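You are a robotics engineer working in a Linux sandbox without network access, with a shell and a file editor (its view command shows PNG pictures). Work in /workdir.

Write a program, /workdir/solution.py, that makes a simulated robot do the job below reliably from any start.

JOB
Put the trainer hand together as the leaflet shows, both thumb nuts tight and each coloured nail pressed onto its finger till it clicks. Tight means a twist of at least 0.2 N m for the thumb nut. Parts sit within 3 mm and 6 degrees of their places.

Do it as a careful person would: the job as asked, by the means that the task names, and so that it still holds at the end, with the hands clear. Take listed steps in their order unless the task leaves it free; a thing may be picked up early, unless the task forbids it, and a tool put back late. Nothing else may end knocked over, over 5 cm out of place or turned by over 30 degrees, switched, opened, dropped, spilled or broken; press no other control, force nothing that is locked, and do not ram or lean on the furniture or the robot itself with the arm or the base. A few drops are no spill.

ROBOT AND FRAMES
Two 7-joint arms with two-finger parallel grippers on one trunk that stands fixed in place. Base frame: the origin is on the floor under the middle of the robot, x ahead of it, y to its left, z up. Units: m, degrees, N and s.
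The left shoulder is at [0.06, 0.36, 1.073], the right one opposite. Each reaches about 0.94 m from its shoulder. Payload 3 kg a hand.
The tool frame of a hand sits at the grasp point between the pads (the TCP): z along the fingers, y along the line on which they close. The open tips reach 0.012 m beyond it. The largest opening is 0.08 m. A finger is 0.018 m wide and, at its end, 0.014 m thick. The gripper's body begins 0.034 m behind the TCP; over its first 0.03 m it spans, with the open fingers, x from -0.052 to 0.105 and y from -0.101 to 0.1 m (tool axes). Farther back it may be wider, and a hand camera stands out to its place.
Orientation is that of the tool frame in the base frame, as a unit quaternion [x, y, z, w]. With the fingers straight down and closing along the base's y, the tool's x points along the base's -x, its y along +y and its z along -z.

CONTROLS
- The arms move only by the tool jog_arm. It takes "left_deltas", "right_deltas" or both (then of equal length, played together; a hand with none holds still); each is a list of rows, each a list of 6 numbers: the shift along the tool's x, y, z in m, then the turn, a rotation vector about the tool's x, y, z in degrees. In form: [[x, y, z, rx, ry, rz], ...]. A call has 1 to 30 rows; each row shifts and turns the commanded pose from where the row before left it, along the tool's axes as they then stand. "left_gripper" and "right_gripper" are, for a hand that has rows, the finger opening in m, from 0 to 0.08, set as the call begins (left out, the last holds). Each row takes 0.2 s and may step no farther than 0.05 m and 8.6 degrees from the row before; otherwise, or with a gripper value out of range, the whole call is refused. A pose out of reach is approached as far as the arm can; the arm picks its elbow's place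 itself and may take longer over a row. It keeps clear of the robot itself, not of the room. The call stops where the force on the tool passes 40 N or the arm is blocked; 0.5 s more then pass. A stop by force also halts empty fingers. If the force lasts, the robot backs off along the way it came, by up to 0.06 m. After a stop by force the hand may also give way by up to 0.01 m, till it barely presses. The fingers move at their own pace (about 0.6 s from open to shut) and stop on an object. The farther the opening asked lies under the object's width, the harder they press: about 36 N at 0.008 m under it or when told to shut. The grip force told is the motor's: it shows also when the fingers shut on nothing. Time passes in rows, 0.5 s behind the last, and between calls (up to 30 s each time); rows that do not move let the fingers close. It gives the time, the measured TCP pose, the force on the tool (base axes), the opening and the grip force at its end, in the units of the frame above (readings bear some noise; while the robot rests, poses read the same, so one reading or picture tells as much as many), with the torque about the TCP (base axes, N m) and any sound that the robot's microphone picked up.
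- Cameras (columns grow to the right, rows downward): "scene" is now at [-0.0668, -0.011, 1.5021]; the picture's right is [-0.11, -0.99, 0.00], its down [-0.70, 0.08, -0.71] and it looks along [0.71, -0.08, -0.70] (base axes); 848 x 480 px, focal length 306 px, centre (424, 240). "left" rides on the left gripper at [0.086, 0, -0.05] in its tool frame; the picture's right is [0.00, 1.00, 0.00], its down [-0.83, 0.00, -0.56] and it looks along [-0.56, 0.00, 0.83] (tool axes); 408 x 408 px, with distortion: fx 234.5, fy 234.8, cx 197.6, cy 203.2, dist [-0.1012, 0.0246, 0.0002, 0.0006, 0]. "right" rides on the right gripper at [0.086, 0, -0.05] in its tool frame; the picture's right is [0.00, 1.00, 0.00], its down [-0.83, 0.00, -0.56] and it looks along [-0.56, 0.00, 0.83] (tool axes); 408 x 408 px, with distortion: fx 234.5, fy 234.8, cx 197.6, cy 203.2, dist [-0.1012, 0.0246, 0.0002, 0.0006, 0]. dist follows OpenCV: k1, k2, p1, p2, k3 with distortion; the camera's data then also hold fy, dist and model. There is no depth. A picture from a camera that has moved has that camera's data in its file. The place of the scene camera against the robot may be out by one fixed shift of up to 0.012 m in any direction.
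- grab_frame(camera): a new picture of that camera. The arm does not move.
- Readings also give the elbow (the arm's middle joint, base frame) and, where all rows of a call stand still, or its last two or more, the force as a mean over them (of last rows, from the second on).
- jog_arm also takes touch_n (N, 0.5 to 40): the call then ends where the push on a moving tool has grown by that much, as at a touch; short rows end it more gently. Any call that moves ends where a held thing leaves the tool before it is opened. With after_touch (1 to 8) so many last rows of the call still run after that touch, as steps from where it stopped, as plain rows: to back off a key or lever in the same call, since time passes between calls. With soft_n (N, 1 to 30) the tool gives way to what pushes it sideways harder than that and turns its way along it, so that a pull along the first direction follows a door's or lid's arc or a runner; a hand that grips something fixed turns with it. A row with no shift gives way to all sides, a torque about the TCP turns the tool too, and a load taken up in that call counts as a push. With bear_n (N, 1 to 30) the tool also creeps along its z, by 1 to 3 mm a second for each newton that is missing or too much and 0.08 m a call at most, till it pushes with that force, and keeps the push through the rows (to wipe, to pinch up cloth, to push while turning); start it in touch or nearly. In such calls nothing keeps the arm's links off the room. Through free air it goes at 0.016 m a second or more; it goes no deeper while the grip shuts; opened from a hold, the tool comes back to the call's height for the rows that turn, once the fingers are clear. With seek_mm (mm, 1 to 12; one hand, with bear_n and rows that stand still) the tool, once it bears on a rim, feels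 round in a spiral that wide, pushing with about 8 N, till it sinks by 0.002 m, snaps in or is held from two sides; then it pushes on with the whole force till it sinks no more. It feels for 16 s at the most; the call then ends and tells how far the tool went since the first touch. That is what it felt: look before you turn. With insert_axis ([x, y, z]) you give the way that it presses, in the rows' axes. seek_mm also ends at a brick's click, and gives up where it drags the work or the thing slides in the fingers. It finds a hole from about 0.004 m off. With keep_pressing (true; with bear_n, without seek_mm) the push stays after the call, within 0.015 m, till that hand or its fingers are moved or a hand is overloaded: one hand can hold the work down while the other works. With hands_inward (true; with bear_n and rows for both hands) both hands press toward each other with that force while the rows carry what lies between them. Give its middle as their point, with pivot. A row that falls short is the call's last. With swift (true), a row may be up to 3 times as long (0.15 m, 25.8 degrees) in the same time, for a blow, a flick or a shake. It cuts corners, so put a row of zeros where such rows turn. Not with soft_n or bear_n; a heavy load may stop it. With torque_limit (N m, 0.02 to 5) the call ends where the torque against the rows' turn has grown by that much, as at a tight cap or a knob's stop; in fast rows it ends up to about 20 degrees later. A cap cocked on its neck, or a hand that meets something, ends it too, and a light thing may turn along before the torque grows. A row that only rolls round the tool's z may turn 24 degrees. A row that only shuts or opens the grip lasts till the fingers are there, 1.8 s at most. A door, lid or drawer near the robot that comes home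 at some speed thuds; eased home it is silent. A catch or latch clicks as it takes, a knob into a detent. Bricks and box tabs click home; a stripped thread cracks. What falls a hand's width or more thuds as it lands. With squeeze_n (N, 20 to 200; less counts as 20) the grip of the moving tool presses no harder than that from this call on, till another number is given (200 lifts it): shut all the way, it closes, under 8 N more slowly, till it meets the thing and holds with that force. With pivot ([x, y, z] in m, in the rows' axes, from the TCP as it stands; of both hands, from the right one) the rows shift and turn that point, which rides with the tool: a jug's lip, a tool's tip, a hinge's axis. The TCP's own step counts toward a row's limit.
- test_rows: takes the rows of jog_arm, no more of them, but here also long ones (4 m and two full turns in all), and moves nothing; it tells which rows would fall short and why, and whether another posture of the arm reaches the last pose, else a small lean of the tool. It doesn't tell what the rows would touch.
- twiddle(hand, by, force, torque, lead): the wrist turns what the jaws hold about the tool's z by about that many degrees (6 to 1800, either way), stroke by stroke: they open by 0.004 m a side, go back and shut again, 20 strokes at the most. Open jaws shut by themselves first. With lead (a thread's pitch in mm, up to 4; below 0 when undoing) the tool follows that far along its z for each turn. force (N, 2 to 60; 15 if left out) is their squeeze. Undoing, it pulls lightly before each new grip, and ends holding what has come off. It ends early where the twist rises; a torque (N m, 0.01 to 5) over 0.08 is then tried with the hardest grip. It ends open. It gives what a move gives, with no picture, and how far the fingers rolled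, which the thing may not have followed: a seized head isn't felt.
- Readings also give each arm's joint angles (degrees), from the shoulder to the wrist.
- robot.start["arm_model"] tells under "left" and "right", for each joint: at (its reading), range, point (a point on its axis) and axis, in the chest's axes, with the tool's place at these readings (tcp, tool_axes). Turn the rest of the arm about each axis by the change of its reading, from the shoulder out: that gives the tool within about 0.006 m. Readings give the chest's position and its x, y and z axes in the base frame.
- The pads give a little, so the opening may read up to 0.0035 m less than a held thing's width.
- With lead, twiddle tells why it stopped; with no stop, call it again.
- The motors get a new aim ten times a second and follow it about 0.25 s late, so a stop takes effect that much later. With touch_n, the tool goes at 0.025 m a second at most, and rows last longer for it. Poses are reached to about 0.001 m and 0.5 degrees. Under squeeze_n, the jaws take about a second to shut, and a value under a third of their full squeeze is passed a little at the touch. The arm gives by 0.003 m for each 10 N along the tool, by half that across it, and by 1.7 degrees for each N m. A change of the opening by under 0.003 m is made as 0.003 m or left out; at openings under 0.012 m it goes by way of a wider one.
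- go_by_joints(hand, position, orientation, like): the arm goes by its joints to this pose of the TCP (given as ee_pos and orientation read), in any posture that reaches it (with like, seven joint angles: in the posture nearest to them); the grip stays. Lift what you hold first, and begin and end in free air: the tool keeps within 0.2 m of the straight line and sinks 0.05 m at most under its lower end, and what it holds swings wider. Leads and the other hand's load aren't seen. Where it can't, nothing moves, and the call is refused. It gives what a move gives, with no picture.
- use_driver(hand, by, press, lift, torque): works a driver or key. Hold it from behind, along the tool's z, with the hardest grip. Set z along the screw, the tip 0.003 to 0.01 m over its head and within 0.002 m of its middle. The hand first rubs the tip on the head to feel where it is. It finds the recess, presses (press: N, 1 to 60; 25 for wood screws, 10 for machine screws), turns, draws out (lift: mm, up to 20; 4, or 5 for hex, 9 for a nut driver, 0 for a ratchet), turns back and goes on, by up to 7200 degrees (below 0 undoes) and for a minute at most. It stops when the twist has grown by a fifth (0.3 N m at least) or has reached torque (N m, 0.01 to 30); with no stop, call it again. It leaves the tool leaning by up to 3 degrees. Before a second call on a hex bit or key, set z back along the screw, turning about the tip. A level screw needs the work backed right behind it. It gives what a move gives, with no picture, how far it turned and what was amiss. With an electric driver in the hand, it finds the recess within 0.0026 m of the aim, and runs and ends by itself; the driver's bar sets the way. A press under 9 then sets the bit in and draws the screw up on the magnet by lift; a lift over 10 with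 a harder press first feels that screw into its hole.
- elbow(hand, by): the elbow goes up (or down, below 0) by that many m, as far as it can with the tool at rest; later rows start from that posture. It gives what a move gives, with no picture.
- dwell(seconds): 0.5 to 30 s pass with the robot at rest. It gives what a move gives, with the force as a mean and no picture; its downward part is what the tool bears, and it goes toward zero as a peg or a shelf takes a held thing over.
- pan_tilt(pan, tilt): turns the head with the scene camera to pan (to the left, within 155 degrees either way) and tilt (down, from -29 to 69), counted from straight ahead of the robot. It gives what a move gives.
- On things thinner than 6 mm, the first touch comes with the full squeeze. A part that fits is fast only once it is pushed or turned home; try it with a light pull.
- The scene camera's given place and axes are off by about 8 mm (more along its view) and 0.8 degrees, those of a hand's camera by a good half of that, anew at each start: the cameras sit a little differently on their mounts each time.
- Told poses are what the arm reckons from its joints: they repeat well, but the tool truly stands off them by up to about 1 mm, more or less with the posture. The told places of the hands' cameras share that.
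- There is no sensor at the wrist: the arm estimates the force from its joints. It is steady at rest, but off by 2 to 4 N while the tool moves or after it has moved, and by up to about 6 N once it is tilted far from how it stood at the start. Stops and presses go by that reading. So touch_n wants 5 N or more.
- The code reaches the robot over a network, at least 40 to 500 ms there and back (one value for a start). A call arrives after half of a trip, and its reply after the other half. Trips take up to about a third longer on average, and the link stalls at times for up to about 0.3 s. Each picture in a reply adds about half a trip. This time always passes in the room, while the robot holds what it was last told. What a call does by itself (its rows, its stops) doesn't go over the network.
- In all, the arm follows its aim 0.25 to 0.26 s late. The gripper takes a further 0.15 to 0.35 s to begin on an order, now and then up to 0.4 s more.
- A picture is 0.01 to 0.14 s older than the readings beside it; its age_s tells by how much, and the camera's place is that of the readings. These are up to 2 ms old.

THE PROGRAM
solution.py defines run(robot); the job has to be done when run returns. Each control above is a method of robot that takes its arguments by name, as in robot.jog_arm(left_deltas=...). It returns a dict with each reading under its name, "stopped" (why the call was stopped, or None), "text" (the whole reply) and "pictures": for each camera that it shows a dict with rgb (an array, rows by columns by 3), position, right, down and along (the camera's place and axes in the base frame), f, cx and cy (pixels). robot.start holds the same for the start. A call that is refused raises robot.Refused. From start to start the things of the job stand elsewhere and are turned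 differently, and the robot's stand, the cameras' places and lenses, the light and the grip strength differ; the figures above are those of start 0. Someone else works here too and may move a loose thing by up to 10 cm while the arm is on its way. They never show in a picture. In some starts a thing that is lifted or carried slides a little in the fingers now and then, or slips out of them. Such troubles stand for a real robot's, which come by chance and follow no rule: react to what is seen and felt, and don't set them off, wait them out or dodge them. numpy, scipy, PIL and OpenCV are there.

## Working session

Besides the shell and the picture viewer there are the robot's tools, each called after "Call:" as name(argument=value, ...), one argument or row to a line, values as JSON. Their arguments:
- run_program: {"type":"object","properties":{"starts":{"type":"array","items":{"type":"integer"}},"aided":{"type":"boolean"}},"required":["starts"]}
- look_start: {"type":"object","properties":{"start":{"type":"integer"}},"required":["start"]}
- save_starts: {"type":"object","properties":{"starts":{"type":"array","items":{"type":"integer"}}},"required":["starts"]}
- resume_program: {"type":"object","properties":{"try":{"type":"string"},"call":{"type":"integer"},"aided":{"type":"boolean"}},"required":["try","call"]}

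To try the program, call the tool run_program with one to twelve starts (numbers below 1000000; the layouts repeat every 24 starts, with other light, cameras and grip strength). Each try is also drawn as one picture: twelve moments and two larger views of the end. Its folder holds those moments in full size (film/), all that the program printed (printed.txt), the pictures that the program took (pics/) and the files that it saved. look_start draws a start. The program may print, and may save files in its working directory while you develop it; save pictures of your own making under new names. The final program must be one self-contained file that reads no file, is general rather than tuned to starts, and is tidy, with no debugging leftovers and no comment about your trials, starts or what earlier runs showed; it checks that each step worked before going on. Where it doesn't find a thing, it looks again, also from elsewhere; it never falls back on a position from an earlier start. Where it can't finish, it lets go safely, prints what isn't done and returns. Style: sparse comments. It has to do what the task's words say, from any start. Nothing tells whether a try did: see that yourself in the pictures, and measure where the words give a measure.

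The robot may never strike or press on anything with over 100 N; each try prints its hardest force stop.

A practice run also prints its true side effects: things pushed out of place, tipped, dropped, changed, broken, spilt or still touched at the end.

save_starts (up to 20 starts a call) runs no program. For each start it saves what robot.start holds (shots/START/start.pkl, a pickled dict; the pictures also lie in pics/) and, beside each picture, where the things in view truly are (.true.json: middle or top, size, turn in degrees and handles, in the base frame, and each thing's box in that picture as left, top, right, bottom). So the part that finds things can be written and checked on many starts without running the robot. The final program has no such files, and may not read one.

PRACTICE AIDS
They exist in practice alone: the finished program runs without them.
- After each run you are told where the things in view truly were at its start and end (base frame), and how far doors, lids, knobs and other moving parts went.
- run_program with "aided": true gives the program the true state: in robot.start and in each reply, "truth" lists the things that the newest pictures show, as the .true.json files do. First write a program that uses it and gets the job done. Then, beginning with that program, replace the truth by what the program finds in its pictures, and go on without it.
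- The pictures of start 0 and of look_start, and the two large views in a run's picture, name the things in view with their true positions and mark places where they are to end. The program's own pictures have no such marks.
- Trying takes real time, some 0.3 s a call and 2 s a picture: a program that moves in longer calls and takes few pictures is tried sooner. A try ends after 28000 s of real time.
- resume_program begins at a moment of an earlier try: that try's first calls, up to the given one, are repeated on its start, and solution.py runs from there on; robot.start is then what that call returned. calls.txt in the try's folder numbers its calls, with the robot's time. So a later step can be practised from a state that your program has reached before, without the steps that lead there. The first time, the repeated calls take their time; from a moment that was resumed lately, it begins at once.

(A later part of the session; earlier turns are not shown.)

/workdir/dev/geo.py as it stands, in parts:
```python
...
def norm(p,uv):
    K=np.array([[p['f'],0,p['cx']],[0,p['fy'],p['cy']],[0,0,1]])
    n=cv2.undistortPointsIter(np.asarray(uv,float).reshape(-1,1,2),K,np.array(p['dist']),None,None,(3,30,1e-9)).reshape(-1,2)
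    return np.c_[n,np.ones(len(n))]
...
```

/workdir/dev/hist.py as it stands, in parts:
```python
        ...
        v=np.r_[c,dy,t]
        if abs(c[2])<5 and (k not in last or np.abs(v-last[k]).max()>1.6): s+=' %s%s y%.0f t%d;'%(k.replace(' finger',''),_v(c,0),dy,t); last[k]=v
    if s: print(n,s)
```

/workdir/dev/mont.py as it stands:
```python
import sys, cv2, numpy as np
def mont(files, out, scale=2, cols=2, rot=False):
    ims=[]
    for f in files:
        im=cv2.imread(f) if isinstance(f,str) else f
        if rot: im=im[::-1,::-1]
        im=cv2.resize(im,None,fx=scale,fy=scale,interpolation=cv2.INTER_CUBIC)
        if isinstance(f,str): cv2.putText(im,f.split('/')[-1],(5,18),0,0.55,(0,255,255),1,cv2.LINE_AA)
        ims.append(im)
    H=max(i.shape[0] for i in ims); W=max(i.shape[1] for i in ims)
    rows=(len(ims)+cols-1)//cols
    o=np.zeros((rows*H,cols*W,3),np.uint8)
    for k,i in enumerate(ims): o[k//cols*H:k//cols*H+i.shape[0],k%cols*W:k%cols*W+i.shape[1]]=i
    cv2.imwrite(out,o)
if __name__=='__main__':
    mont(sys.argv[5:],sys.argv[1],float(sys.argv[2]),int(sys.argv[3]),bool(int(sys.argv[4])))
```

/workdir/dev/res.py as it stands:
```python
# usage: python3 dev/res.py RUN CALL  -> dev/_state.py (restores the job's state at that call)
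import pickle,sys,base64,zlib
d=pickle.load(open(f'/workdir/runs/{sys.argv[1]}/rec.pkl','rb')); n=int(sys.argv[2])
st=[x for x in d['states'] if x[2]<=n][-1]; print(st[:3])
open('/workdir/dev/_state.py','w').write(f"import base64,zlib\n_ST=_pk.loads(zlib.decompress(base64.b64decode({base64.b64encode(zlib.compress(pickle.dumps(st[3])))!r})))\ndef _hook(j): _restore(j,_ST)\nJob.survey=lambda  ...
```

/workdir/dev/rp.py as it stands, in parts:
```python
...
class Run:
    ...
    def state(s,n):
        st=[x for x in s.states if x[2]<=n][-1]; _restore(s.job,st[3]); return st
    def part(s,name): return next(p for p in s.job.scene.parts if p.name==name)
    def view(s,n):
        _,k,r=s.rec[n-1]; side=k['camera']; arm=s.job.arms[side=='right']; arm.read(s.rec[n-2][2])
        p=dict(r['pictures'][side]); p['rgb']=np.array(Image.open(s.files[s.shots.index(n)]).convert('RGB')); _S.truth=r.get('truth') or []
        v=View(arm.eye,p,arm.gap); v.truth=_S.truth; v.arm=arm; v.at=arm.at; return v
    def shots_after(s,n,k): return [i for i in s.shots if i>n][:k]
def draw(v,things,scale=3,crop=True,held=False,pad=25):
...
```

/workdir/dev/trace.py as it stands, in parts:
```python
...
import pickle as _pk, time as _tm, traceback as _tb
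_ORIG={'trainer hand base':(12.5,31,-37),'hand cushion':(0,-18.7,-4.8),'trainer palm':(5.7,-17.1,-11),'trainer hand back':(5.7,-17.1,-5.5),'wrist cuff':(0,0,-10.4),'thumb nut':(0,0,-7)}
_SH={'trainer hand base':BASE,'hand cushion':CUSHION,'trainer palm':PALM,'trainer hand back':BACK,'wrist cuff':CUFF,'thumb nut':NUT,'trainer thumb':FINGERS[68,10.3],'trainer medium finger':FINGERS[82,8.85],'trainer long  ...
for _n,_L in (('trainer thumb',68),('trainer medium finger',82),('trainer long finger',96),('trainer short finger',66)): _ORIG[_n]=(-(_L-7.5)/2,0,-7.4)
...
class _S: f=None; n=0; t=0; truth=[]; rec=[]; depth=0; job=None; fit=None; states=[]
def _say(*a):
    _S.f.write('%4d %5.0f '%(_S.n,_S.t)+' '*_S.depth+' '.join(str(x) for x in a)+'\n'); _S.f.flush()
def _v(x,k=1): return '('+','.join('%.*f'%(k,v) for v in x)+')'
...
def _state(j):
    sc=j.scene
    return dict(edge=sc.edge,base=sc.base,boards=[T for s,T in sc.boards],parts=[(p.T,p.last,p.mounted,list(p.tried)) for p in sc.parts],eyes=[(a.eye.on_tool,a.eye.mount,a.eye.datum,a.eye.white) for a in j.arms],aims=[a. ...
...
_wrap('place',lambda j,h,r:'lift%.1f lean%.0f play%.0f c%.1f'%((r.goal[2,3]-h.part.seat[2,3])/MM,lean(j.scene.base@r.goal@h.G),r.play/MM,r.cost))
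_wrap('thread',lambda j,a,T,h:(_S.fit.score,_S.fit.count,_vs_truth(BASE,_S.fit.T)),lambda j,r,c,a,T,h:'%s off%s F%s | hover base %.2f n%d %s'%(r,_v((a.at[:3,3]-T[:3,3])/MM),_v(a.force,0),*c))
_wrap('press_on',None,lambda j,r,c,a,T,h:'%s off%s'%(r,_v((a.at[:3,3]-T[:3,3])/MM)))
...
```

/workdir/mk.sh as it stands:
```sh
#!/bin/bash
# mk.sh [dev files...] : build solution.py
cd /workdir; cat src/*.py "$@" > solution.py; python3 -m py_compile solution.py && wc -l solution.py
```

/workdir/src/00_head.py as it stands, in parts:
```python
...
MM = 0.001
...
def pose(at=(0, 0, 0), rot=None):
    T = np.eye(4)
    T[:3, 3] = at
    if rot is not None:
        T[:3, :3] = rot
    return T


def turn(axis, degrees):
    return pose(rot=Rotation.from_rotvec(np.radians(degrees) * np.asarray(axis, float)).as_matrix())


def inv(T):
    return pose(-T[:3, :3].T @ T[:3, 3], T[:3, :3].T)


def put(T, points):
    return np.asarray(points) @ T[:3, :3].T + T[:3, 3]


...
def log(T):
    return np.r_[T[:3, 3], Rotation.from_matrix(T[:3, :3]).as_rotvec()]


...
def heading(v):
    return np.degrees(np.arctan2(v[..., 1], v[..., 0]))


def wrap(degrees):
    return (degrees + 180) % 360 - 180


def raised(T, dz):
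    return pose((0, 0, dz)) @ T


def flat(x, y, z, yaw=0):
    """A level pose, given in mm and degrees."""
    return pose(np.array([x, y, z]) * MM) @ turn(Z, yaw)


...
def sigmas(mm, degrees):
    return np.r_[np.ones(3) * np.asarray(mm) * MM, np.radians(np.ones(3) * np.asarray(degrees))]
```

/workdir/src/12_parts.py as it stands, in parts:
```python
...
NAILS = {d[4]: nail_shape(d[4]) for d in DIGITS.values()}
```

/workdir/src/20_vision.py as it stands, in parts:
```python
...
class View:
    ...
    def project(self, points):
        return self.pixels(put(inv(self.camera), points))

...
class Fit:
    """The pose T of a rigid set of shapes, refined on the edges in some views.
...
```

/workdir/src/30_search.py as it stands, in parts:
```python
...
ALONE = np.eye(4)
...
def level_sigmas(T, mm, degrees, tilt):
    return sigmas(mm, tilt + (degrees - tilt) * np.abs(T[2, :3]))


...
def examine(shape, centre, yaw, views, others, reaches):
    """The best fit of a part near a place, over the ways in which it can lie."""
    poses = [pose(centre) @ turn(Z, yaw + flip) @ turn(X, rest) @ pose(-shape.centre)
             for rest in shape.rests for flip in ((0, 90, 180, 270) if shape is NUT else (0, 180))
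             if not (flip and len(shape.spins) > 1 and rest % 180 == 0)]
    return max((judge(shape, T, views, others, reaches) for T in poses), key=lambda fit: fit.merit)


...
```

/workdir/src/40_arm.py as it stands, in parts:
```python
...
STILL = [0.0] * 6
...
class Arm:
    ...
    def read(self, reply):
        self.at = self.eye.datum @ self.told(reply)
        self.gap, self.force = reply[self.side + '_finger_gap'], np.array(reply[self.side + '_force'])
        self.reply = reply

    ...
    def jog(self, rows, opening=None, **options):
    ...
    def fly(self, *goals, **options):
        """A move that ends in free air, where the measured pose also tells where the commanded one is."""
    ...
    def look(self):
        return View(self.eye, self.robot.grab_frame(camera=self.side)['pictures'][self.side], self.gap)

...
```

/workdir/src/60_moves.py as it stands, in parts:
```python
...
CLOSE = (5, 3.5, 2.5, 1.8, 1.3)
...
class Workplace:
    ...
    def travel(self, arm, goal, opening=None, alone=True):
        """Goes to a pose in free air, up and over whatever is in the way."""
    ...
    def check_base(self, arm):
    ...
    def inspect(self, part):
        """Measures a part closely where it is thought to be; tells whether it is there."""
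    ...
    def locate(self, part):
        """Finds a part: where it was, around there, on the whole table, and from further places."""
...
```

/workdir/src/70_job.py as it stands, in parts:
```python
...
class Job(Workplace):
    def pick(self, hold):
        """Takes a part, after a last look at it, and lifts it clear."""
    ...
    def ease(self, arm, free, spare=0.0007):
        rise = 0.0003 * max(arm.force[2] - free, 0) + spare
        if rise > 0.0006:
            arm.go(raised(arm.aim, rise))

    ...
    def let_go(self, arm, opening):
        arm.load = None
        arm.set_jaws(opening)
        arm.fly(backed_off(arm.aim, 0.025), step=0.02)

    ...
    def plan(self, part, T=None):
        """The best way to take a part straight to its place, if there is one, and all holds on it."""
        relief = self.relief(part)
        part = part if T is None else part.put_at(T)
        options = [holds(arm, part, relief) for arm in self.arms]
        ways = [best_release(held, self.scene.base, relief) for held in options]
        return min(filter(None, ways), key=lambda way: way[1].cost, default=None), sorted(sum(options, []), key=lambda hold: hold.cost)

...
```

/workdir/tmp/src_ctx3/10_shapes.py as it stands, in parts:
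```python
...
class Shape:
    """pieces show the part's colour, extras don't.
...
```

```bash
cd /workdir && cat > dev/x1.py <<'E'
_OFF={'purple nail':(0,0,0),'blue nail':(0,0,0),'teal nail':(2,0,0),'red nail':(0,2,0),'yellow nail':(-2,0,4)}
def _true_pose(t):
    extra=-90 if ('finger' in t['name'] or t['name']=='trainer thumb' or 'nail' in t['name']) else 0
    return pose(t['centre'])@turn(Z,t['yaw']+extra)@flat(*_ORIG[t['name']])
def _errs(names):
    b=[t for t in _S.truth if t['name']=='trainer hand base']
    if not b: return ''
    B=_true_pose(b[0]); s=''
    for p in _S.job.scene.parts:
        for t in _S.truth:
            if p.name in names and _SH.get(t['name']) is p.shape:
                c=put(inv(B@p.seat),t['centre'])+np.array(_ORIG[t['name']])*MM
                if np.linalg.norm(c[:2])<.012 and abs(c[2])<.02: s+=' %s%s y%.0f t%d'%(p.name[:6],_v(c/MM,0),wrap(heading((inv(B@p.seat)@_true_pose(t))[:3,0])),t['tilt'])
    return s
def _exp(j):
    sc=j.scene
    for nail,finger in zip(sc.steps[-1],sc.steps[2]):
        j.locate(nail); (hold,rel),_=j.plan(nail); arm=hold.arm; j.check_base(arm); j.pick(hold)
        dx,dy,yaw=_OFF[nail.name]
        T=sc.base@nail.seat@flat(dx,dy,0,yaw)@hold.G
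        j.travel(arm,raised(T,.010)); arm.fly(raised(T,.008)); arm.look(); _say('BEFORE',_errs([nail.name,finger.name,'palm']))
        arm.jog([STILL]*3); f0=arm.force.copy(); line=[]
        for k in range(24):
            arm.jog([[0,0,.0008,0,0,0],STILL,STILL]); d=put(inv(sc.base@nail.seat),(arm.at@inv(hold.G))[:3,3])/MM; F=arm.force-f0
            line.append('%.1f:%.0f%s'%(d[2],F[2],'!'+arm.reply['heard'] if arm.reply.get('heard') else ''))
            if arm.reply.get('heard') or F[2]>30: break
        _say('PROFILE',nail.name,' '.join(line),'xy',_v(d[:2]),'F',_v(F,0))
        arm.look(); _say('PRESSED',_errs([nail.name,finger.name,'palm']))
        j.ease(arm,f0[2],0); _say('eased',_v(arm.force-f0,0)); j.let_go(arm,hold.width+.006)
        nail.T=sc.base@nail.seat; j.inspect(nail); nail.mounted=True; _say('AFTER',_errs([nail.name,finger.name,'palm']))
Job.assemble=_exp
E
./mk.sh dev/trace.py dev/_state.py dev/x1.py
```

```text
1885 solution.py
```

Call:
resume_program(
  try="020_start2",
  call=399,
  aided=true,
)

```text
start 2: the program ran to its end; ended at 1360 s after 241 calls; force stops 0; side effects: none; picture: runs/021_start2/film.png
truly, at the start (base frame, m): trainer hand base middle [0.768, -0.022, 0.777], turned -92.0 degrees; hand cushion middle [0.827, 0.192, 0.76], turned -93.0 degrees; trainer palm middle [0.83, 0.281, 0.766], turned -93.0 degrees; trainer hand back middle [0.835, 0.382, 0.76], turned -93.0 degrees; wrist cuff middle [0.659, 0.373, 0.755], turned 127.0 degrees; trainer thumb middle [0.81, -0.36, 0.762], turned -90.0 degrees; trainer medium finger middle [0.777, -0.152, 0.749], turned 178.0 degrees; trainer long finger middle [0.811, -0.26, 0.763], turned -90.0 degrees; trainer medium finger middle [0.638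, -0.36, 0.748], turned -5.0 degrees; trainer short finger middle [0.809, -0.31, 0.762], turned -90.0 degrees; thumb nut middle [0.717, 0.267, 0.755], turned 34.0 degrees; thumb nut middle [0.713, 0.205, 0.755], turned 0.0 degrees; purple trainer nail middle [0.701, -0.31, 0.763], turned -90.0 degrees; red trainer nail middle [0.701, -0.41, 0.763], turned -90.0 degrees; teal trainer nail middle [0.701, -0.21, 0.763], turned -90.0 degrees; yellow trainer nail middle [0.701, -0.26, 0.763], turned -90.0 degrees
truly, at the end (base frame, m): trainer hand base middle [0.675, 0.025, 0.777], turned -91.0 degrees; hand cushion middle [0.725, 0.011, 0.759], turned -91.0 degrees; trainer palm middle [0.723, 0.017, 0.775], turned -91.0 degrees; trainer hand back middle [0.724, 0.017, 0.791], turned -91.0 degrees; wrist cuff middle [0.763, 0.012, 0.791], turned 89.0 degrees; trainer thumb middle [0.697, 0.084, 0.781], turned -151.0 degrees; trainer medium finger middle [0.637, -0.001, 0.781], turned -85.0 degrees; trainer long finger middle [0.631, 0.03, 0.781], turned -99.0 degrees; trainer medium finger middle [0.64, 0.059, 0.781], turned -112.0 degrees; trainer short finger middle [0.646, -0.029, 0.781], turned -71.0 degrees; thumb nut middle [0.707, 0.012, 0.803], turned 15.0 degrees; thumb nut middle [0.763, 0.011, 0.808], turned -49.0 degrees; purple trainer nail middle [0.683, 0.11, 0.788], turned -152.0 degrees; teal trainer nail middle [0.588, 0.037, 0.788], turned -98.0 degrees; yellow trainer nail middle [0.603, -0.004, 0.79], turned -81.0 degrees; blue trainer nail middle [0.619, -0.039, 0.788], turned -70.0 degrees
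truly, parts that move: pink mailer front wall turns from 90 (shut) to 0 (open) degrees: 0 at the start, 0 to 0 on the way, 0 at the end; pink mailer right front ear turns from 90 (shut) to 0 (open) degrees: -0 at the start, -0 to -0 on the way, -0 at the end; pink mailer left front ear turns from 90 (shut) to 0 (open) degrees: -0 at the start, -0 to -0 on the way, -0 at the end; nail bar stool seat turns from 0 (shut) to 360 (open) degrees: 0 at the start, 0 to 0 on the way, 0 at the end
The trainer hand is together.
sim 1360 s, cpu 11 s, calls 238
```

```bash
cd /workdir; grep "PROFILE\|BEFORE\|AFTER\|PRESSED\|eased\|pick\|~" runs/021_start2/trace.txt | cut -c1-330
```

```text
   9  1028 pick purple nail r G(2,0,12) lean1/0 open12 room12.6 c3.1
  19  1048 BEFORE  palm(0,0,0) y0 t0 thumb(-0,0,-0) y-0 t0 purple(0,1,7) y-0 t1
  36  1072 ~ jog_arm {} None HEARD snap F (-1,-0,10) z59.4 gap14.9 []
  36  1072 PROFILE purple nail 6.6:-1 5.8:-0 4.8:-1 4.0:-1 4.0:-1 3.1:-2 2.1:-1 2.0:0 1.8:3 1.8:2 1.8:4 1.7:6 1.6:7 1.9:7 1.9:9 0.5:9!snap xy (0.2,-0.8) F (-1,-0,9)
  37  1072 PRESSED  palm(0,0,0) y0 t0 thumb(-1,-1,-0) y-0 t1 purple(1,-1,0) y-0 t1
  38  1074 eased (1,-0,6)
  44  1082 AFTER  palm(0,0,0) y0 t0 thumb(-0,0,-0) y-0 t0 purple(1,0,0) y-0 t0
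  52  1093 pick blue nail r G(2,0,12) lean1/0 open12 room12.5 c1.9
  62  1110 BEFORE  palm(0,0,0) y0 t0 little(-0,1,-0) y1 t0 blue n(-0,-1,7) y0 t1
  80  1136 ~ jog_arm {} None HEARD snap F (-6,-3,14) z59.1 gap14.9 []
  80  1136 PROFILE blue nail 6.6:-0 5.9:-0 4.6:-0 4.6:-0 3.8:-0 2.7:-0 1.9:-0 1.7:2 1.7:2 1.5:4 1.5:6 1.5:6 1.4:8 1.4:10 1.3:12 1.3:12 0.1:14!snap xy (0.0,-0.8) F (-6,-3,14)
  81  1136 PRESSED  palm(0,0,0) y0 t0 little(-1,-1,-0) y-1 t1 blue n(-0,-1,0) y0 t1
  82  1137 eased (-1,-1,5)
  88  1144 AFTER  palm(0,0,0) y0 t0 little(-1,-1,-0) y-1 t0 blue n(1,-1,0) y0 t0
  96  1153 pick teal nail r G(2,0,13) lean1/0 open12 room13.1 c2.6
 106  1170 BEFORE  palm(0,0,0) y0 t0 middle(0,-0,-0) y-0 t0 teal n(1,-0,6) y-0 t1
 127  1200 ~ jog_arm {} None HEARD snap F (-2,-1,17) z59.7 gap14.9 []
 127  1200 PROFILE teal nail 6.5:0 6.6:0 5.6:1 4.7:1 3.7:1 2.9:1 2.7:3 2.7:3 2.6:5 2.5:7 2.5:6 2.3:9 2.3:10 2.3:12 2.3:12 2.1:14 2.0:15 2.0:17 2.0:17 0.7:16!snap xy (0.5,-0.9) F (-2,0,16)
 128  1200 PRESSED  palm(0,0,0) y0 t0 middle(-1,-0,1) y-1 t0 teal n(1,-1,0) y-0 t0
 129  1202 eased (1,2,10)
 135  1209 AFTER  palm(0,0,0) y0 t0 middle(-1,-0,-0) y-1 t0 teal n(1,-1,0) y-0 t0
 143  1222 pick red nail r G(2,0,13) lean1/0 open12 room13.2 c2.5
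 153  1240 BEFORE  palm(0,0,0) y0 t0 index (0,-1,-0) y-1 t0 red na(-0,2,5) y-1 t1
 178  1276 PROFILE red nail 6.5:0 5.9:-0 4.8:0 3.8:1 3.5:2 3.5:3 3.5:5 3.5:7 3.4:9 3.4:9 3.4:10 3.4:12 3.4:14 3.4:15 3.4:15 3.3:17 3.2:19 2.5:20 2.5:20 2.0:22 1.9:22 1.7:23 0.9:23 0.5:23 xy (-1.6,1.0) F (-5,-4,23)
 179  1276 PRESSED  palm(0,0,0) y0 t0 index (-1,-1,-0) y-1 t0 red na(-1,0,2) y-1 t8
 180  1277 eased (0,0,11)
 186  1285 AFTER  palm(0,0,0) y0 t0 index (-0,0,-0) y0 t0 red na(0,2,1) y14 t0
 194  1295 pick yellow nail r G(2,0,13) lean1/0 open12 room13.1 c2.6
 204  1311 BEFORE  palm(0,0,0) y0 t0 ring f(-1,-1,-0) y0 t0 yellow(-2,-1,7) y3 t1
 229  1346 PROFILE yellow nail 5.9:-0 5.0:-0 5.0:-0 3.9:0 3.4:1 3.4:2 3.3:4 3.3:6 3.3:6 2.9:7 2.3:8 2.3:8 2.3:11 2.3:11 2.3:13 2.2:15 2.2:18 2.2:19 2.2:20 2.2:22 1.6:22 0.7:22 0.3:22 0.2:25 xy (-3.4,-0.6) F (-7,-5,25)
 230  1346 PRESSED  palm(0,0,0) y0 t0 ring f(-1,-1,-0) y-1 t0 yellow(-3,-2,2) y3 t6
 231  1348 eased (-1,-0,9)
 237  1355 AFTER  palm(0,0,0) y0 t0 ring f(-1,-1,-0) y-1 t0 yellow(-2,-2,2) y3 t14
```

```bash
cd /workdir
cat > /tmp/a.py <<'E'
exec(open('/workdir/dev/rp.py').read())
ims=[]
for run in ('020_start2','020_start10'):
  r=Run(run)
  for st in [s for s in r.states if s[0]=='look_in_hand' and 'nail' in s[1]][:4]:
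    n=st[2]+1; r.state(st[2]); v=r.view(n); p=r.part(st[1]); G=st[4]
    f=Fit([(p.shape,ALONE)],inv(G),[v],sigmas((2,.4,2),(.7,5,3)),CLOSE[1:],[],held=True)
    print(run,n,st[1],'%.2f'%f.score,f.count,_v(log(G@f.T)[:3]/MM),_v(np.degrees(log(G@f.T)[3:])))
    im=draw(v,[(p.shape,inv(G)),(p.shape,f.T,(0,0,255))],scale=6,held=True,pad=18); ims.append(cv2.resize(im,(420,int(420*im.shape[0]/im.shape[1]))))
mont(ims,'/workdir/tmp/m.png',1,4)
E
python3 /tmp/a.py
```

```text
020_start2 417 purple nail 0.30 29 (0.2,0.0,-0.7) (0.0,-2.5,-0.2)
020_start2 439 blue nail 0.42 29 (-1.1,0.0,0.4) (-0.0,3.5,0.4)
020_start2 462 teal nail 0.49 33 (-0.7,0.0,-0.1) (0.0,4.7,-0.1)
020_start2 484 red nail 0.45 30 (-1.4,0.1,0.6) (0.0,3.8,1.0)
020_start10 448 purple nail 0.27 35 (0.6,-0.1,-1.4) (-0.1,-4.0,0.8)
020_start10 470 blue nail 0.49 34 (-0.8,0.0,-0.3) (0.0,5.8,-0.3)
020_start10 492 teal nail 0.50 34 (-0.6,-0.0,-0.2) (0.0,5.6,-0.3)
020_start10 514 red nail 0.40 34 (-0.6,0.1,-1.9) (0.0,-1.4,-0.6)
```

View /workdir/tmp/m.png

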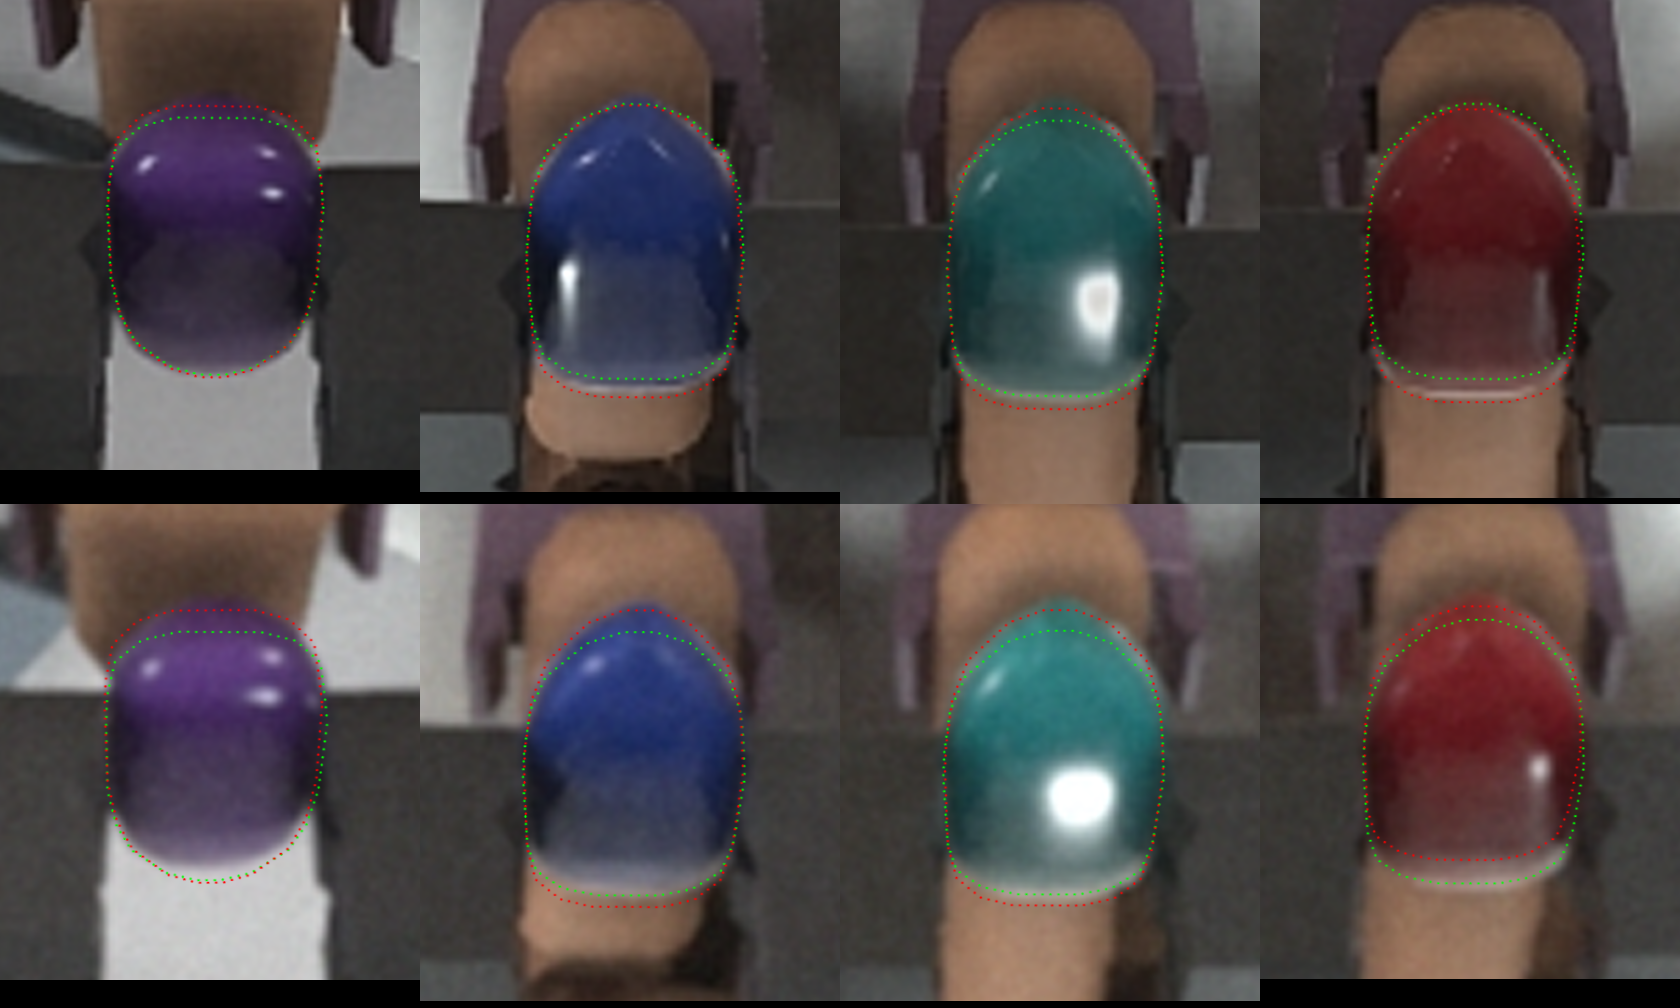

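```bash
cd /workdir && cat > /tmp/a.py <<'E'
exec(open('/workdir/dev/rp.py').read())
ims=[]
r=Run('020_start7')
for n in [221,228,527,529,536,543,425,427]:
    n=min(r.shots,key=lambda s:abs(s-n)); r.state(n); v=r.view(n)
    name='purple' if 400<n<450 else 'teal'
    t=[t for t in v.truth if t['name']==name+' trainer nail']
    if not t: continue
    uv=v.project(np.array([t[0]['centre']]))[0].astype(int)
    if n==228: continue
    c=np.clip(v.rgb,0,255).astype(np.uint8)[max(uv[1]-45,0):uv[1]+45,max(uv[0]-45,0):uv[0]+45,::-1]
    ims.append(cv2.resize(c,(450,450),interpolation=cv2.INTER_CUBIC))
r=Run('020_start2')
for n in [402,404,406,428,430]:
    n=min(r.shots,key=lambda s:abs(s-n)); r.state(n); v=r.view(n)
    name='purple' if n<420 else 'red'
    t=[t for t in v.truth if t['name']==name+' trainer nail']
    if not t: continue
    uv=v.project(np.array([t[0]['centre']]))[0].astype(int)
    c=np.clip(v.rgb,0,255).astype(np.uint8)[max(uv[1]-45,0):uv[1]+45,max(uv[0]-45,0):uv[0]+45,::-1]
    ims.append(cv2.resize(c,(450,450),interpolation=cv2.INTER_CUBIC))
print(t)
mont(ims,'/workdir/tmp/m.png',1,4)
E
python3 /tmp/a.py
```

```text
[{'name': 'red trainer nail', 'centre': [0.701, -0.41, 0.763], 'size': [0.016, 0.03, 0.006], 'yaw': -90.0, 'tilt': 0, 'foot_top_z': [0.76, 0.766]}]
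```

View /workdir/tmp/m.png

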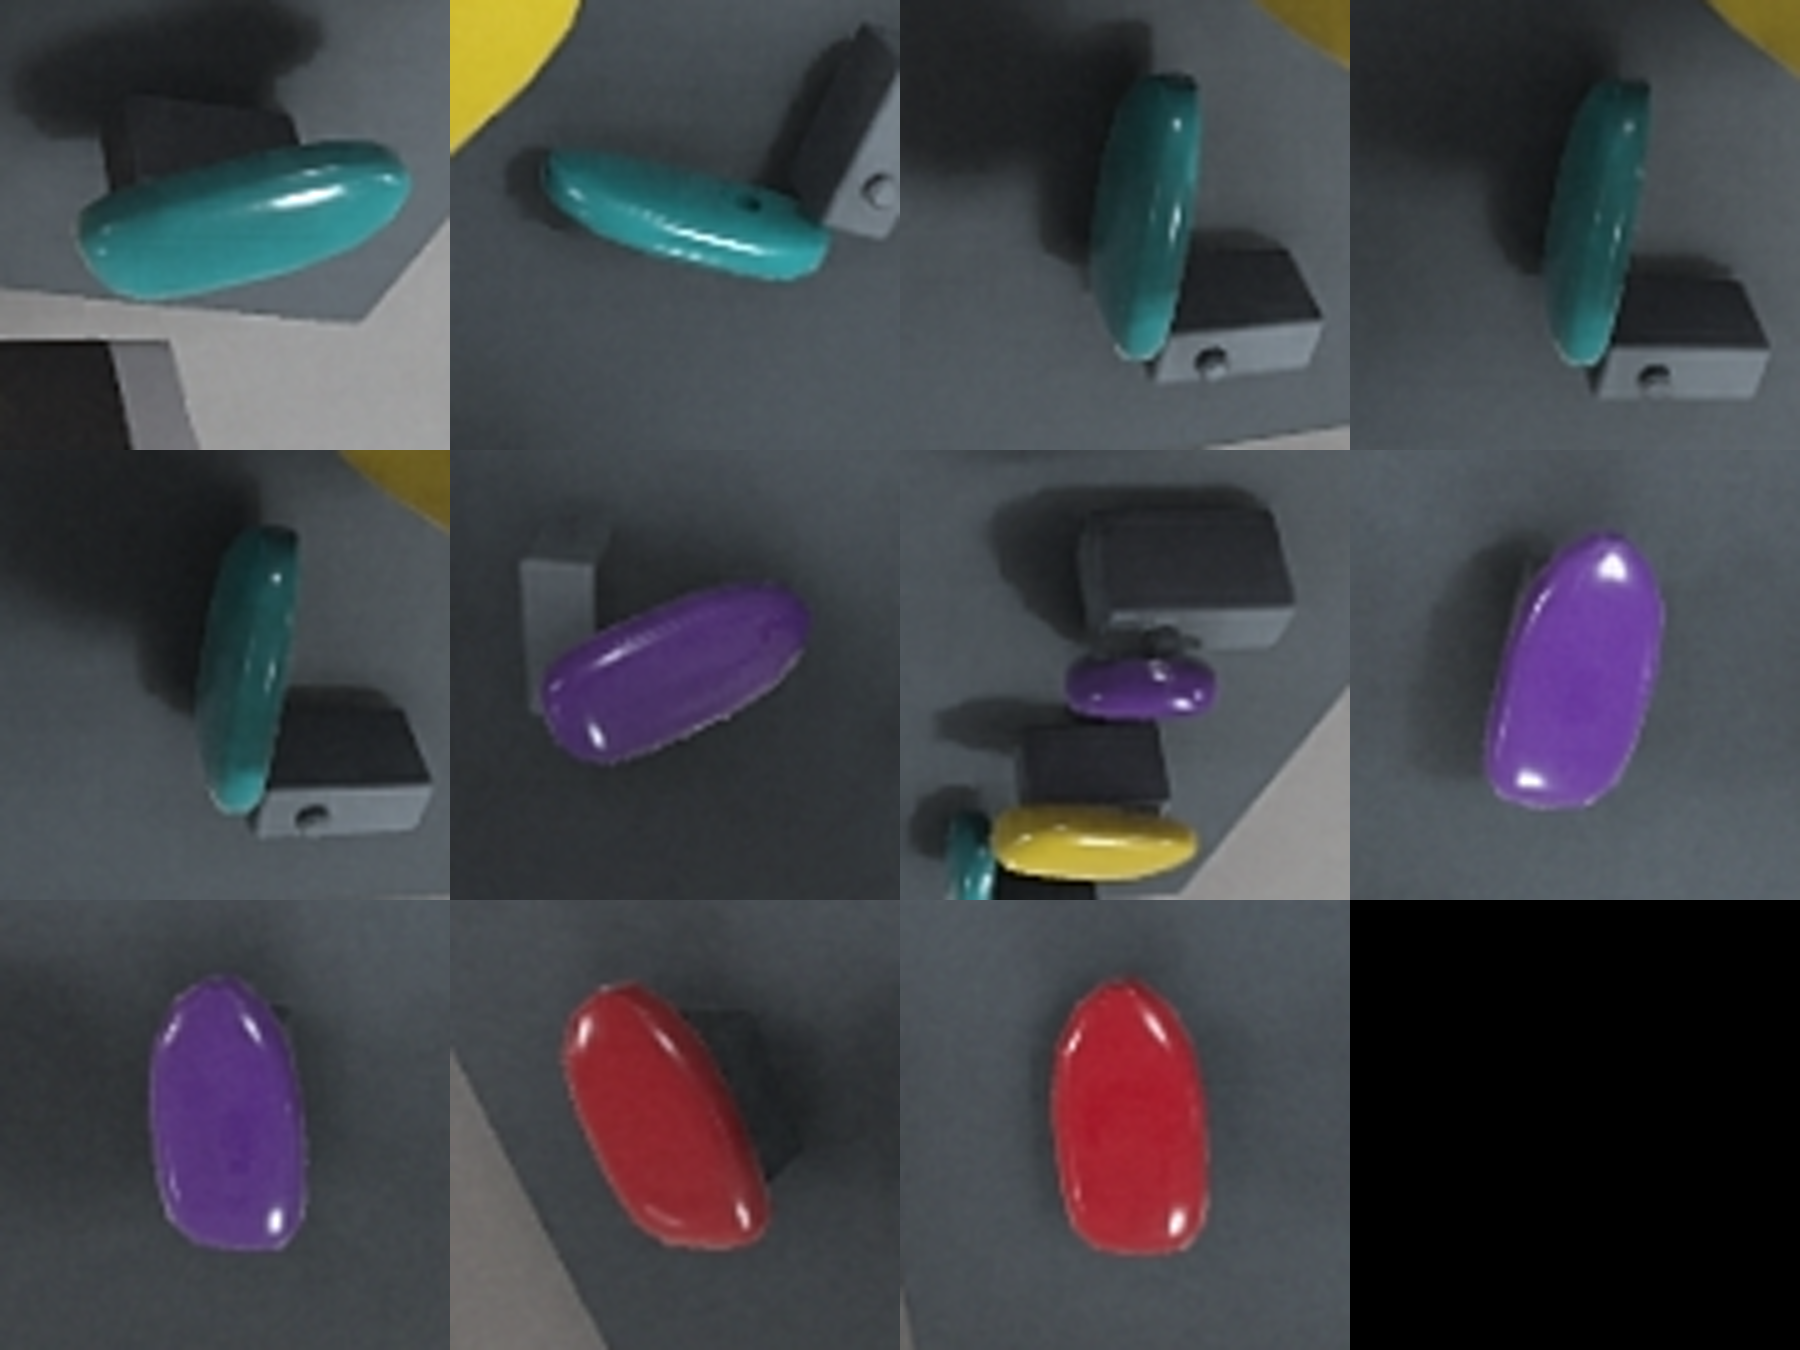

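```bash
cd /workdir && cat > dev/nailfit.py <<'E'
exec(open('/workdir/dev/rp.py').read())
import copy
sets=[]
for run in ('020_start2','020_start10','020_start7'):
  r=Run(run); seen=set()
  for i,st in enumerate(r.states):
    if 'nail' not in st[1]: continue
    if st[0]=='pick' and (st[1],st[2]>520 and run[-1]=='7') not in seen:
        seen.add((st[1],st[2]>520 and run[-1]=='7'))
        r.state(st[2]); p=r.part(st[1]); T=p.T
        ns=[s for s in r.shots if s<=st[2]][-2:]+r.shots_after(st[2],1)
        vs=[r.view(n) for n in ns]
        for v in vs: v.eye=copy.deepcopy(v.eye)
        t=[t for v in vs for t in v.truth if t['name']==st[1].replace(' nail',' trainer nail')]
        if t and t[0]['tilt']==90:
            T=examine(Shape('teal',[s.corners/MM for s in p.shape.pieces],rests=(90,-90)),p.centre,heading(T[:3,0]),vs,[],(9,6)+CLOSE).T
        sets.append((p.shape.colour,T,vs,t[0] if t else None,False))
    if st[0]=='look_in_hand' and run[-1]!='7':
        r.state(st[2]); v=r.view(st[2]+1); v.eye=copy.deepcopy(v.eye); sets.append((r.part(st[1]).shape.colour,inv(st[4]),[v],None,True))
print(len(sets))
def shape(colour,q):
    x=np.r_[-10.3,q[0],-7,-2,6,12,16,q[1],q[2]]; w=q[3:12]; h=np.interp(x,[-10.3,-7,2,12,20],q[12:17])
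    sec=[(q[17],0),(1,q[18]),(1,q[19]),(q[20],.85),(q[21],1)]
    return Shape(colour,[np.array([(a,s*k*b,c*z) for a,b,c in zip(x,w,h) for k,z in sec for s in(1,-1)])],[(0,0,0,1.8,-1)])
def ev(q,show=False):
    sh={c:shape(c,q) for c in NAILS}; tot=[]; errs=[]
    for k,(c,T,vs,t,held) in enumerate(sets):
        f=Fit([(sh[c],ALONE)],T,vs,sigmas((1,.4,1),(.7,2,3)) if held else level_sigmas(T,10,20,12),(2.5,1.5,1.3),held=held); tot.append(f.score*(0.5 if held else 3 if t and t['tilt']==90 else 1))
        if show:
            sets[k]=(c,T if held else f.T,vs,t,held)
            if held: print('held %.2f'%f.score,_v(log(inv(T)@f.T)[:3]/MM),end='; ')
            elif t and t['tilt']==0: errs.append(np.r_[f.T[:3,:3].T@(put(f.T,np.array([4.7,0,2.8])*MM)-t['centre'])/MM,f.score])
            else: print('other %.2f'%f.score,t and t['tilt'],end='; ')
    if show: print('\n',np.mean(errs,0).round(2),np.std(errs,0).round(2))
    return np.mean(tot)
q=np.array([-9.5,18.7,20,2.7,5.1,6.9,7.5,7.6,6.9,5.4,3,.8,3.5,4.6,5.6,5,3,.85,.2,.55,.8,.35])
step=np.r_[[.4]*17,[.08]*5]
best=ev(q,True); print(best)
for it in range(4):
    for i in range(len(q)):
        for s in (1,-1):
            p=q.copy(); p[i]+=s*step[i]; 
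            if p[17]>1 or p[20]>1: continue
            e=ev(p)
            if e>best+1e-4: q,best=p,e; break
    if it>=1: step*=.6
    best=ev(q,True); print(best,q.round(2).tolist())
E
timeout 570 python3 dev/nailfit.py 2>&1 | tail -8
```

```text
 [ 0.44  0.03 -0.25  0.93] [0.69 0.5  0.27 0.03]
0.6764202471958859 [-9.5, 18.3, 20.0, 2.7, 4.7, 6.9, 7.5, 7.6, 6.9, 5.4, 3.4, 0.8, 3.1, 4.6, 5.6, 5.4, 3.4, 0.85, 0.28, 0.63, 0.88, 0.27]
held 0.42 (-0.4,-0.2,-0.8); held 0.57 (0.0,0.1,-0.1); held 0.59 (0.5,0.0,-0.7); held 0.57 (-0.1,0.1,0.1); held 0.53 (-0.7,-0.0,-1.0); held 0.41 (0.3,-0.1,0.1); held 0.60 (0.5,0.0,-0.7); held 0.57 (-0.1,0.1,-0.3); held 0.42 (-0.6,-0.0,-1.2); other 0.91 None; held 0.60 (0.7,0.0,-1.0); held 0.59 (0.7,0.0,-1.0); held 0.58 (0.4,0.0,-0.7); held 0.55 (0.2,0.0,-1.0); other 0.94 None; other 0.81 90; 
 [ 0.45  0.02 -0.27  0.93] [0.69 0.5  0.29 0.04]
0.6753660330473232 [-9.5, 18.3, 20.0, 2.7, 4.7, 6.9, 7.5, 7.6, 6.9, 5.4, 3.4, 0.8, 3.1, 4.6, 5.6, 5.4, 3.4, 0.85, 0.28, 0.63, 0.88, 0.27]
held 0.44 (-0.5,-0.2,-0.8); held 0.55 (0.1,0.0,-0.1); held 0.59 (0.6,0.0,-0.7); held 0.56 (-0.1,0.1,0.0); held 0.46 (-0.8,-0.1,-0.9); held 0.47 (0.3,-0.1,-0.0); held 0.60 (0.6,0.0,-0.7); held 0.59 (-0.1,0.1,-0.4); held 0.45 (-0.7,-0.1,-1.3); other 0.90 None; held 0.60 (0.7,0.1,-1.0); held 0.62 (0.8,0.0,-1.0); held 0.60 (0.4,0.0,-0.7); held 0.59 (0.2,-0.0,-0.4); other 0.94 None; other 0.82 90; 
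 [ 0.39  0.03 -0.37  0.93] [0.67 0.51 0.27 0.04]
0.679513417938651 [-9.5, 18.44, 20.0, 2.84, 4.7, 6.9, 7.5, 7.6, 6.9, 5.4, 3.4, 0.94, 3.1, 4.6, 5.6, 5.4, 3.4, 0.82, 0.31, 0.66, 0.88, 0.27]
```

```bash
cd /workdir && grep -h "thread\|look_in_hand\| place \|~" runs/020_start19/trace.txt | tail -4 | cut -c1-200; for s in 2 10 7 13 17 19; do echo == $s; awk '/mount (thumb|.* finger)/{f=1} /mount back/{f=0} f&&/look_in_hand|thread|~/' runs/020_start$s/trace.txt | cut -c13-140 | sed 's/  */ /g; s/look_in_hand/L/; s/| hover base/|/; s/jog_arm//' | paste -sd' ' | sed 's/ L /\n/g' | cut -c1-250; done
```

```text
 239   385    thread True off(-0.1,0.5,-0.4) F(-0,1,1) | hover base 0.58 n567 err(-0.3,1.0,-0.5) yaw0.4 tilt 0/0
 255   404   place lift3.5 lean1 play6 c4.0
 258   409    look_in_hand score0.62 n58 moved(-0.8,-0.0,-0.6)(0.0,-0.1,0.3) err(1.0,2.5,-2.7) yaw0.3 tilt 8/8
 260   411    thread True off(1.5,-0.5,2.4) F(-1,0,5) | hover base 0.53 n855 err(-0.1,1.4,-0.4) yaw0.3 tilt 0/0
== 2

score0.85 n117 moved(0.1,-0.2,-0.5)(0.0,-0.6,0.0) err(0.3,0.0,-0.3) yaw-0.4 tilt 3/4  thread True off(0.0,0.1,0.1) F(1,-0,-2) | 0.72 n415 err(2.2,1.1,0.1) yaw0.6 tilt 0/0 
score0.74 n83 moved(-1.7,-0.0,-0.2)(-0.0,0.4,0.2) err(1.1,-0.2,-1.6) yaw0.3 tilt 3/4  thread True off(0.5,-0.3,-1.7) F(-1,0,0) | 0.74 n741 err(1.4,0.3,-0.1) yaw0.1 tilt 0/0 
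score0.75 n133 moved(-0.9,0.1,-0.3)(-0.0,0.4,-0.0) err(0.9,0.1,-0.5) yaw0.3 tilt 3/4  thread True off(-0.1,-0.1,-0.7) F(0,1,-0) | 0.71 n749 err(0.9,0.4,0.2) yaw-0.1 tilt 0/0 
score0.64 n49 moved(-1.9,0.0,3.1)(0.0,3.6,-0.2) err(1.8,0.1,1.6) yaw0.3 tilt 5/9 
score0.71 n48 moved(-0.9,-0.0,0.8)(0.1,1.1,-0.0) err(2.0,0.4,1.0) yaw0.8 tilt 7/12  thread True off(0.2,-0.6,-0.6) F(1,0,0) | 0.68 n725 err(1.0,0.6,0.1) yaw0.1 tilt 0/0 
score0.60 n57 moved(-0.6,0.0,2.7)(-0.1,2.1,-0.1) err(0.6,0.5,0.6) yaw-0.5 tilt 6/9  thread True off(0.1,0.3,0.1) F(0,-0,2) | 0.61 n873 err(0.8,0.5,0.1) yaw0.2 tilt 0/0
== 10

score0.85 n127 moved(-0.2,-0.2,-0.8)(0.1,-0.3,0.1) err(0.4,-0.3,0.3) yaw0.1 tilt 3/3  thread True off(-0.3,0.8,-0.2) F(0,-0,-1) | 0.72 n402 err(0.9,1.4,-0.2) yaw-0.1 tilt 0/0 
score0.64 n125 moved(0.7,-0.1,-0.0)(0.0,-0.1,0.0) err(-0.2,0.4,-1.0) yaw0.2 tilt 3/3  ~  {'touch_n': 7} row 5 (right hand): touch F (-1,-1,-1) z56.0 gap17.0 []  ~  {'bear_n': 8} row 2 (right hand): it sank and bears again, or is held from two sides F
score0.83 n137 moved(1.1,-0.1,-0.1)(0.2,-0.4,0.0) err(-0.4,0.0,-0.8) yaw0.2 tilt 3/3  thread True off(0.9,-0.3,-1.4) F(0,0,-0) | 0.63 n810 err(0.3,0.1,-0.4) yaw0.2 tilt 0/0 
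score0.59 n56 moved(-1.2,-0.1,4.4)(0.2,3.6,0.0) err(1.0,0.9,1.1) yaw-0.1 tilt 4/8 
score0.57 n56 moved(-1.0,-0.0,1.5)(0.1,1.7,0.0) err(1.4,-0.5,1.5) yaw-0.1 tilt 6/12  thread True off(0.1,-0.4,-1.2) F(1,-0,-0) | 0.66 n767 err(0.4,0.4,-0.2) yaw-0.1 tilt 0/0 
score0.62 n103 moved(-0.6,0.1,1.6)(0.1,2.0,-0.4) err(1.2,0.7,-1.3) yaw0.1 tilt 10/12  ~  {'touch_n': 7} row 4 (right hand): touch F (2,-0,0) z63.1 gap17.0 []  thread True off(0.5,-0.5,2.3) F(2,0,-2) | 0.37 n975 err(1.1,-0.3,-0.2) yaw-0.0 tilt 0/0
== 7

score0.79 n119 moved(-0.8,0.3,0.3)(-0.0,-1.0,-0.2) err(-0.0,-1.0,0.9) yaw-0.2 tilt 4/4  thread True off(0.9,-0.3,-0.3) F(-0,0,-1) | 0.74 n444 err(0.3,-0.3,0.2) yaw0.0 tilt 0/0 
score0.72 n89 moved(-0.9,-0.2,0.2)(-0.1,0.6,0.2) err(-0.2,0.4,-1.5) yaw0.2 tilt 2/4  thread True off(0.3,-0.3,-1.0) F(-1,-0,1) | 0.71 n736 err(-0.4,-0.3,0.3) yaw-0.3 tilt 0/0 
score0.79 n130 moved(-1.1,0.0,0.1)(0.0,0.5,-0.1) err(0.1,-0.5,-0.4) yaw-0.2 tilt 2/4  thread True off(0.5,0.0,-0.6) F(-0,1,1) | 0.71 n715 err(-0.6,-0.3,0.1) yaw-0.5 tilt 0/0 
score0.59 n56 moved(-1.5,0.0,0.6)(0.1,1.4,-0.0) err(0.3,-0.6,-1.0) yaw-0.5 tilt 7/9  thread True off(0.3,-0.3,-0.1) F(-0,-0,0) | 0.71 n738 err(-0.8,-0.2,0.1) yaw-0.4 tilt 0/0 
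score0.58 n54 moved(-2.0,-0.0,2.0)(-0.0,1.5,0.3) err(-0.6,-0.7,0.7) yaw-0.5 tilt 6/8  thread True off(0.4,-0.5,0.1) F(2,0,2) | 0.63 n853 err(-0.8,-0.2,0.3) yaw-0.2 tilt 0/0
== 13

score0.83 n110 moved(0.3,0.0,0.4)(-0.0,-0.8,-0.1) err(-0.0,0.2,-0.5) yaw-0.1 tilt 4/4  thread True off(-0.2,0.5,-0.3) F(0,2,-0) | 0.69 n500 err(-0.1,1.1,-0.3) yaw-0.2 tilt 0/0 
score0.63 n79 moved(-1.5,-0.1,0.6)(0.1,0.1,0.0) err(0.3,0.6,-0.8) yaw-0.5 tilt 3/4  thread True off(-0.4,-0.4,-0.7) F(2,0,1) | 0.65 n694 err(0.7,1.7,-0.4) yaw-0.1 tilt 0/0 
score0.79 n125 moved(-0.4,-0.1,0.1)(-0.1,0.5,0.1) err(0.8,0.3,-1.1) yaw-0.2 tilt 2/3  thread True off(0.1,0.1,-0.8) F(0,-1,-0) | 0.63 n657 err(0.1,1.1,-0.3) yaw-0.4 tilt 0/0 
score0.80 n84 moved(-1.3,-0.1,-0.3)(-0.3,0.6,0.0) err(0.9,-0.0,-1.8) yaw-0.1 tilt 7/9  thread True off(0.1,-0.3,0.0) F(0,-0,-1) | 0.65 n771 err(0.1,1.5,-0.4) yaw-0.5 tilt 0/0
== 17

score0.71 n87 moved(-0.8,-0.4,-0.0)(0.1,1.4,0.3) err(-1.3,-1.4,-0.5) yaw-0.4 tilt 2/3  ~  {'touch_n': 7} row 5 (left hand): touch F (0,-0,1) z60.8 gap16.8 []  ~  {'bear_n': 8} row 2 (left hand): it sank and bears again, or is held from two sides F (0
score0.82 n144 moved(0.8,-0.6,1.4)(-0.1,-0.1,0.6) err(1.2,-1.0,-0.3) yaw0.5 tilt 3/3  thread True off(-0.3,-0.8,-0.8) F(-1,-0,0) | 0.66 n758 err(-1.1,-1.2,0.3) yaw-0.1 tilt 0/0 
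score0.67 n63 moved(-2.2,0.0,0.2)(0.2,0.8,0.3) err(-1.3,-0.0,0.3) yaw-0.1 tilt 7/11  ~  {'touch_n': 7} row 4 (right hand): touch F (0,-1,0) z68.9 gap16.4 []  ~  {'bear_n': 8} row 2 (right hand): it sank and bears again, or is held from two sides F (-
score0.84 n156 moved(0.5,-0.2,-0.1)(-0.1,-0.5,-0.1) err(0.5,-0.2,0.2) yaw-0.1 tilt 9/8  ~  {'touch_n': 7} row 4 (right hand): touch F (-1,0,2) z66.2 gap16.6 []  ~  {'bear_n': 8} row 2 (right hand): it sank and bears again, or is held from two sides F
score0.75 n175 moved(-0.9,0.2,-3.0)(-0.0,-3.6,0.0) err(-0.1,-0.1,0.0) yaw0.4 tilt 12/12 
score0.78 n176 moved(-0.0,0.0,0.1)(0.0,0.1,-0.0) err(0.2,0.1,0.0) yaw-0.3 tilt 8/8  ~  {'touch_n': 7} row 4 (left hand): touch F (-1,-0,-1) z67.4 gap16.6 []  thread True off(-1.1,-2.0,-8.3) F(5,4,2) | 0.50 n921 err(-0.5,0.8,0.4) yaw-0.8 tilt 0/0
== 19

score0.72 n97 moved(-0.6,0.2,-0.5)(0.0,0.4,-0.0) err(2.1,1.4,-2.1) yaw0.0 tilt 3/4  thread True off(0.4,0.1,0.5) F(1,1,1) | 0.77 n553 err(-0.3,1.3,0.1) yaw0.3 tilt 0/0 
score0.61 n55 moved(-0.9,0.0,4.4)(-0.1,3.8,-0.1) err(0.8,0.9,1.3) yaw0.1 tilt 1/4 
score0.57 n57 moved(-2.0,0.0,-1.2)(-0.0,0.4,0.1) err(-1.0,2.6,0.3) yaw0.4 tilt 8/13 
score0.58 n56 moved(-0.6,0.0,-0.4)(-0.0,-0.0,0.0) err(-1.3,3.4,-1.1) yaw0.4 tilt 8/13  ~  {'touch_n': 7} row 4 (right hand): touch F (-0,-1,0) z64.8 gap16.8 []  ~  {'bear_n': 8} row 2 (right hand): it sank and bears again, or is held from two sides F
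score0.56 n143 moved(-0.2,0.4,-1.0)(-0.3,-0.4,-0.2) err(-0.8,-0.9,-1.6) yaw134.2 tilt 90/90 
score0.76 n134 moved(-1.2,0.2,0.3)(-0.1,-0.1,0.1) err(0.8,0.5,-1.1) yaw0.2 tilt 3/4  thread True off(0.3,-0.1,-1.3) F(0,1,-0) | 0.71 n713 err(-0.2,1.5,-0.5) yaw0.0 tilt 0/0 
score0.67 n72 moved(-1.1,-0.2,0.5)(0.0,0.8,0.5) err(0.9,-0.2,-2.0) yaw-0.6 tilt 7/8  thread True off(-0.1,0.5,-0.4) F(-0,1,1) | 0.58 n567 err(-0.3,1.0,-0.5) yaw0.4 tilt 0/0 
score0.62 n58 moved(-0.8,-0.0,-0.6)(0.0,-0.1,0.3) err(1.0,2.5,-2.7) yaw0.3 tilt 8/8  thread True off(1.5,-0.5,2.4) F(-1,0,5) | 0.53 n855 err(-0.1,1.4,-0.4) yaw0.3 tilt 0/0
```

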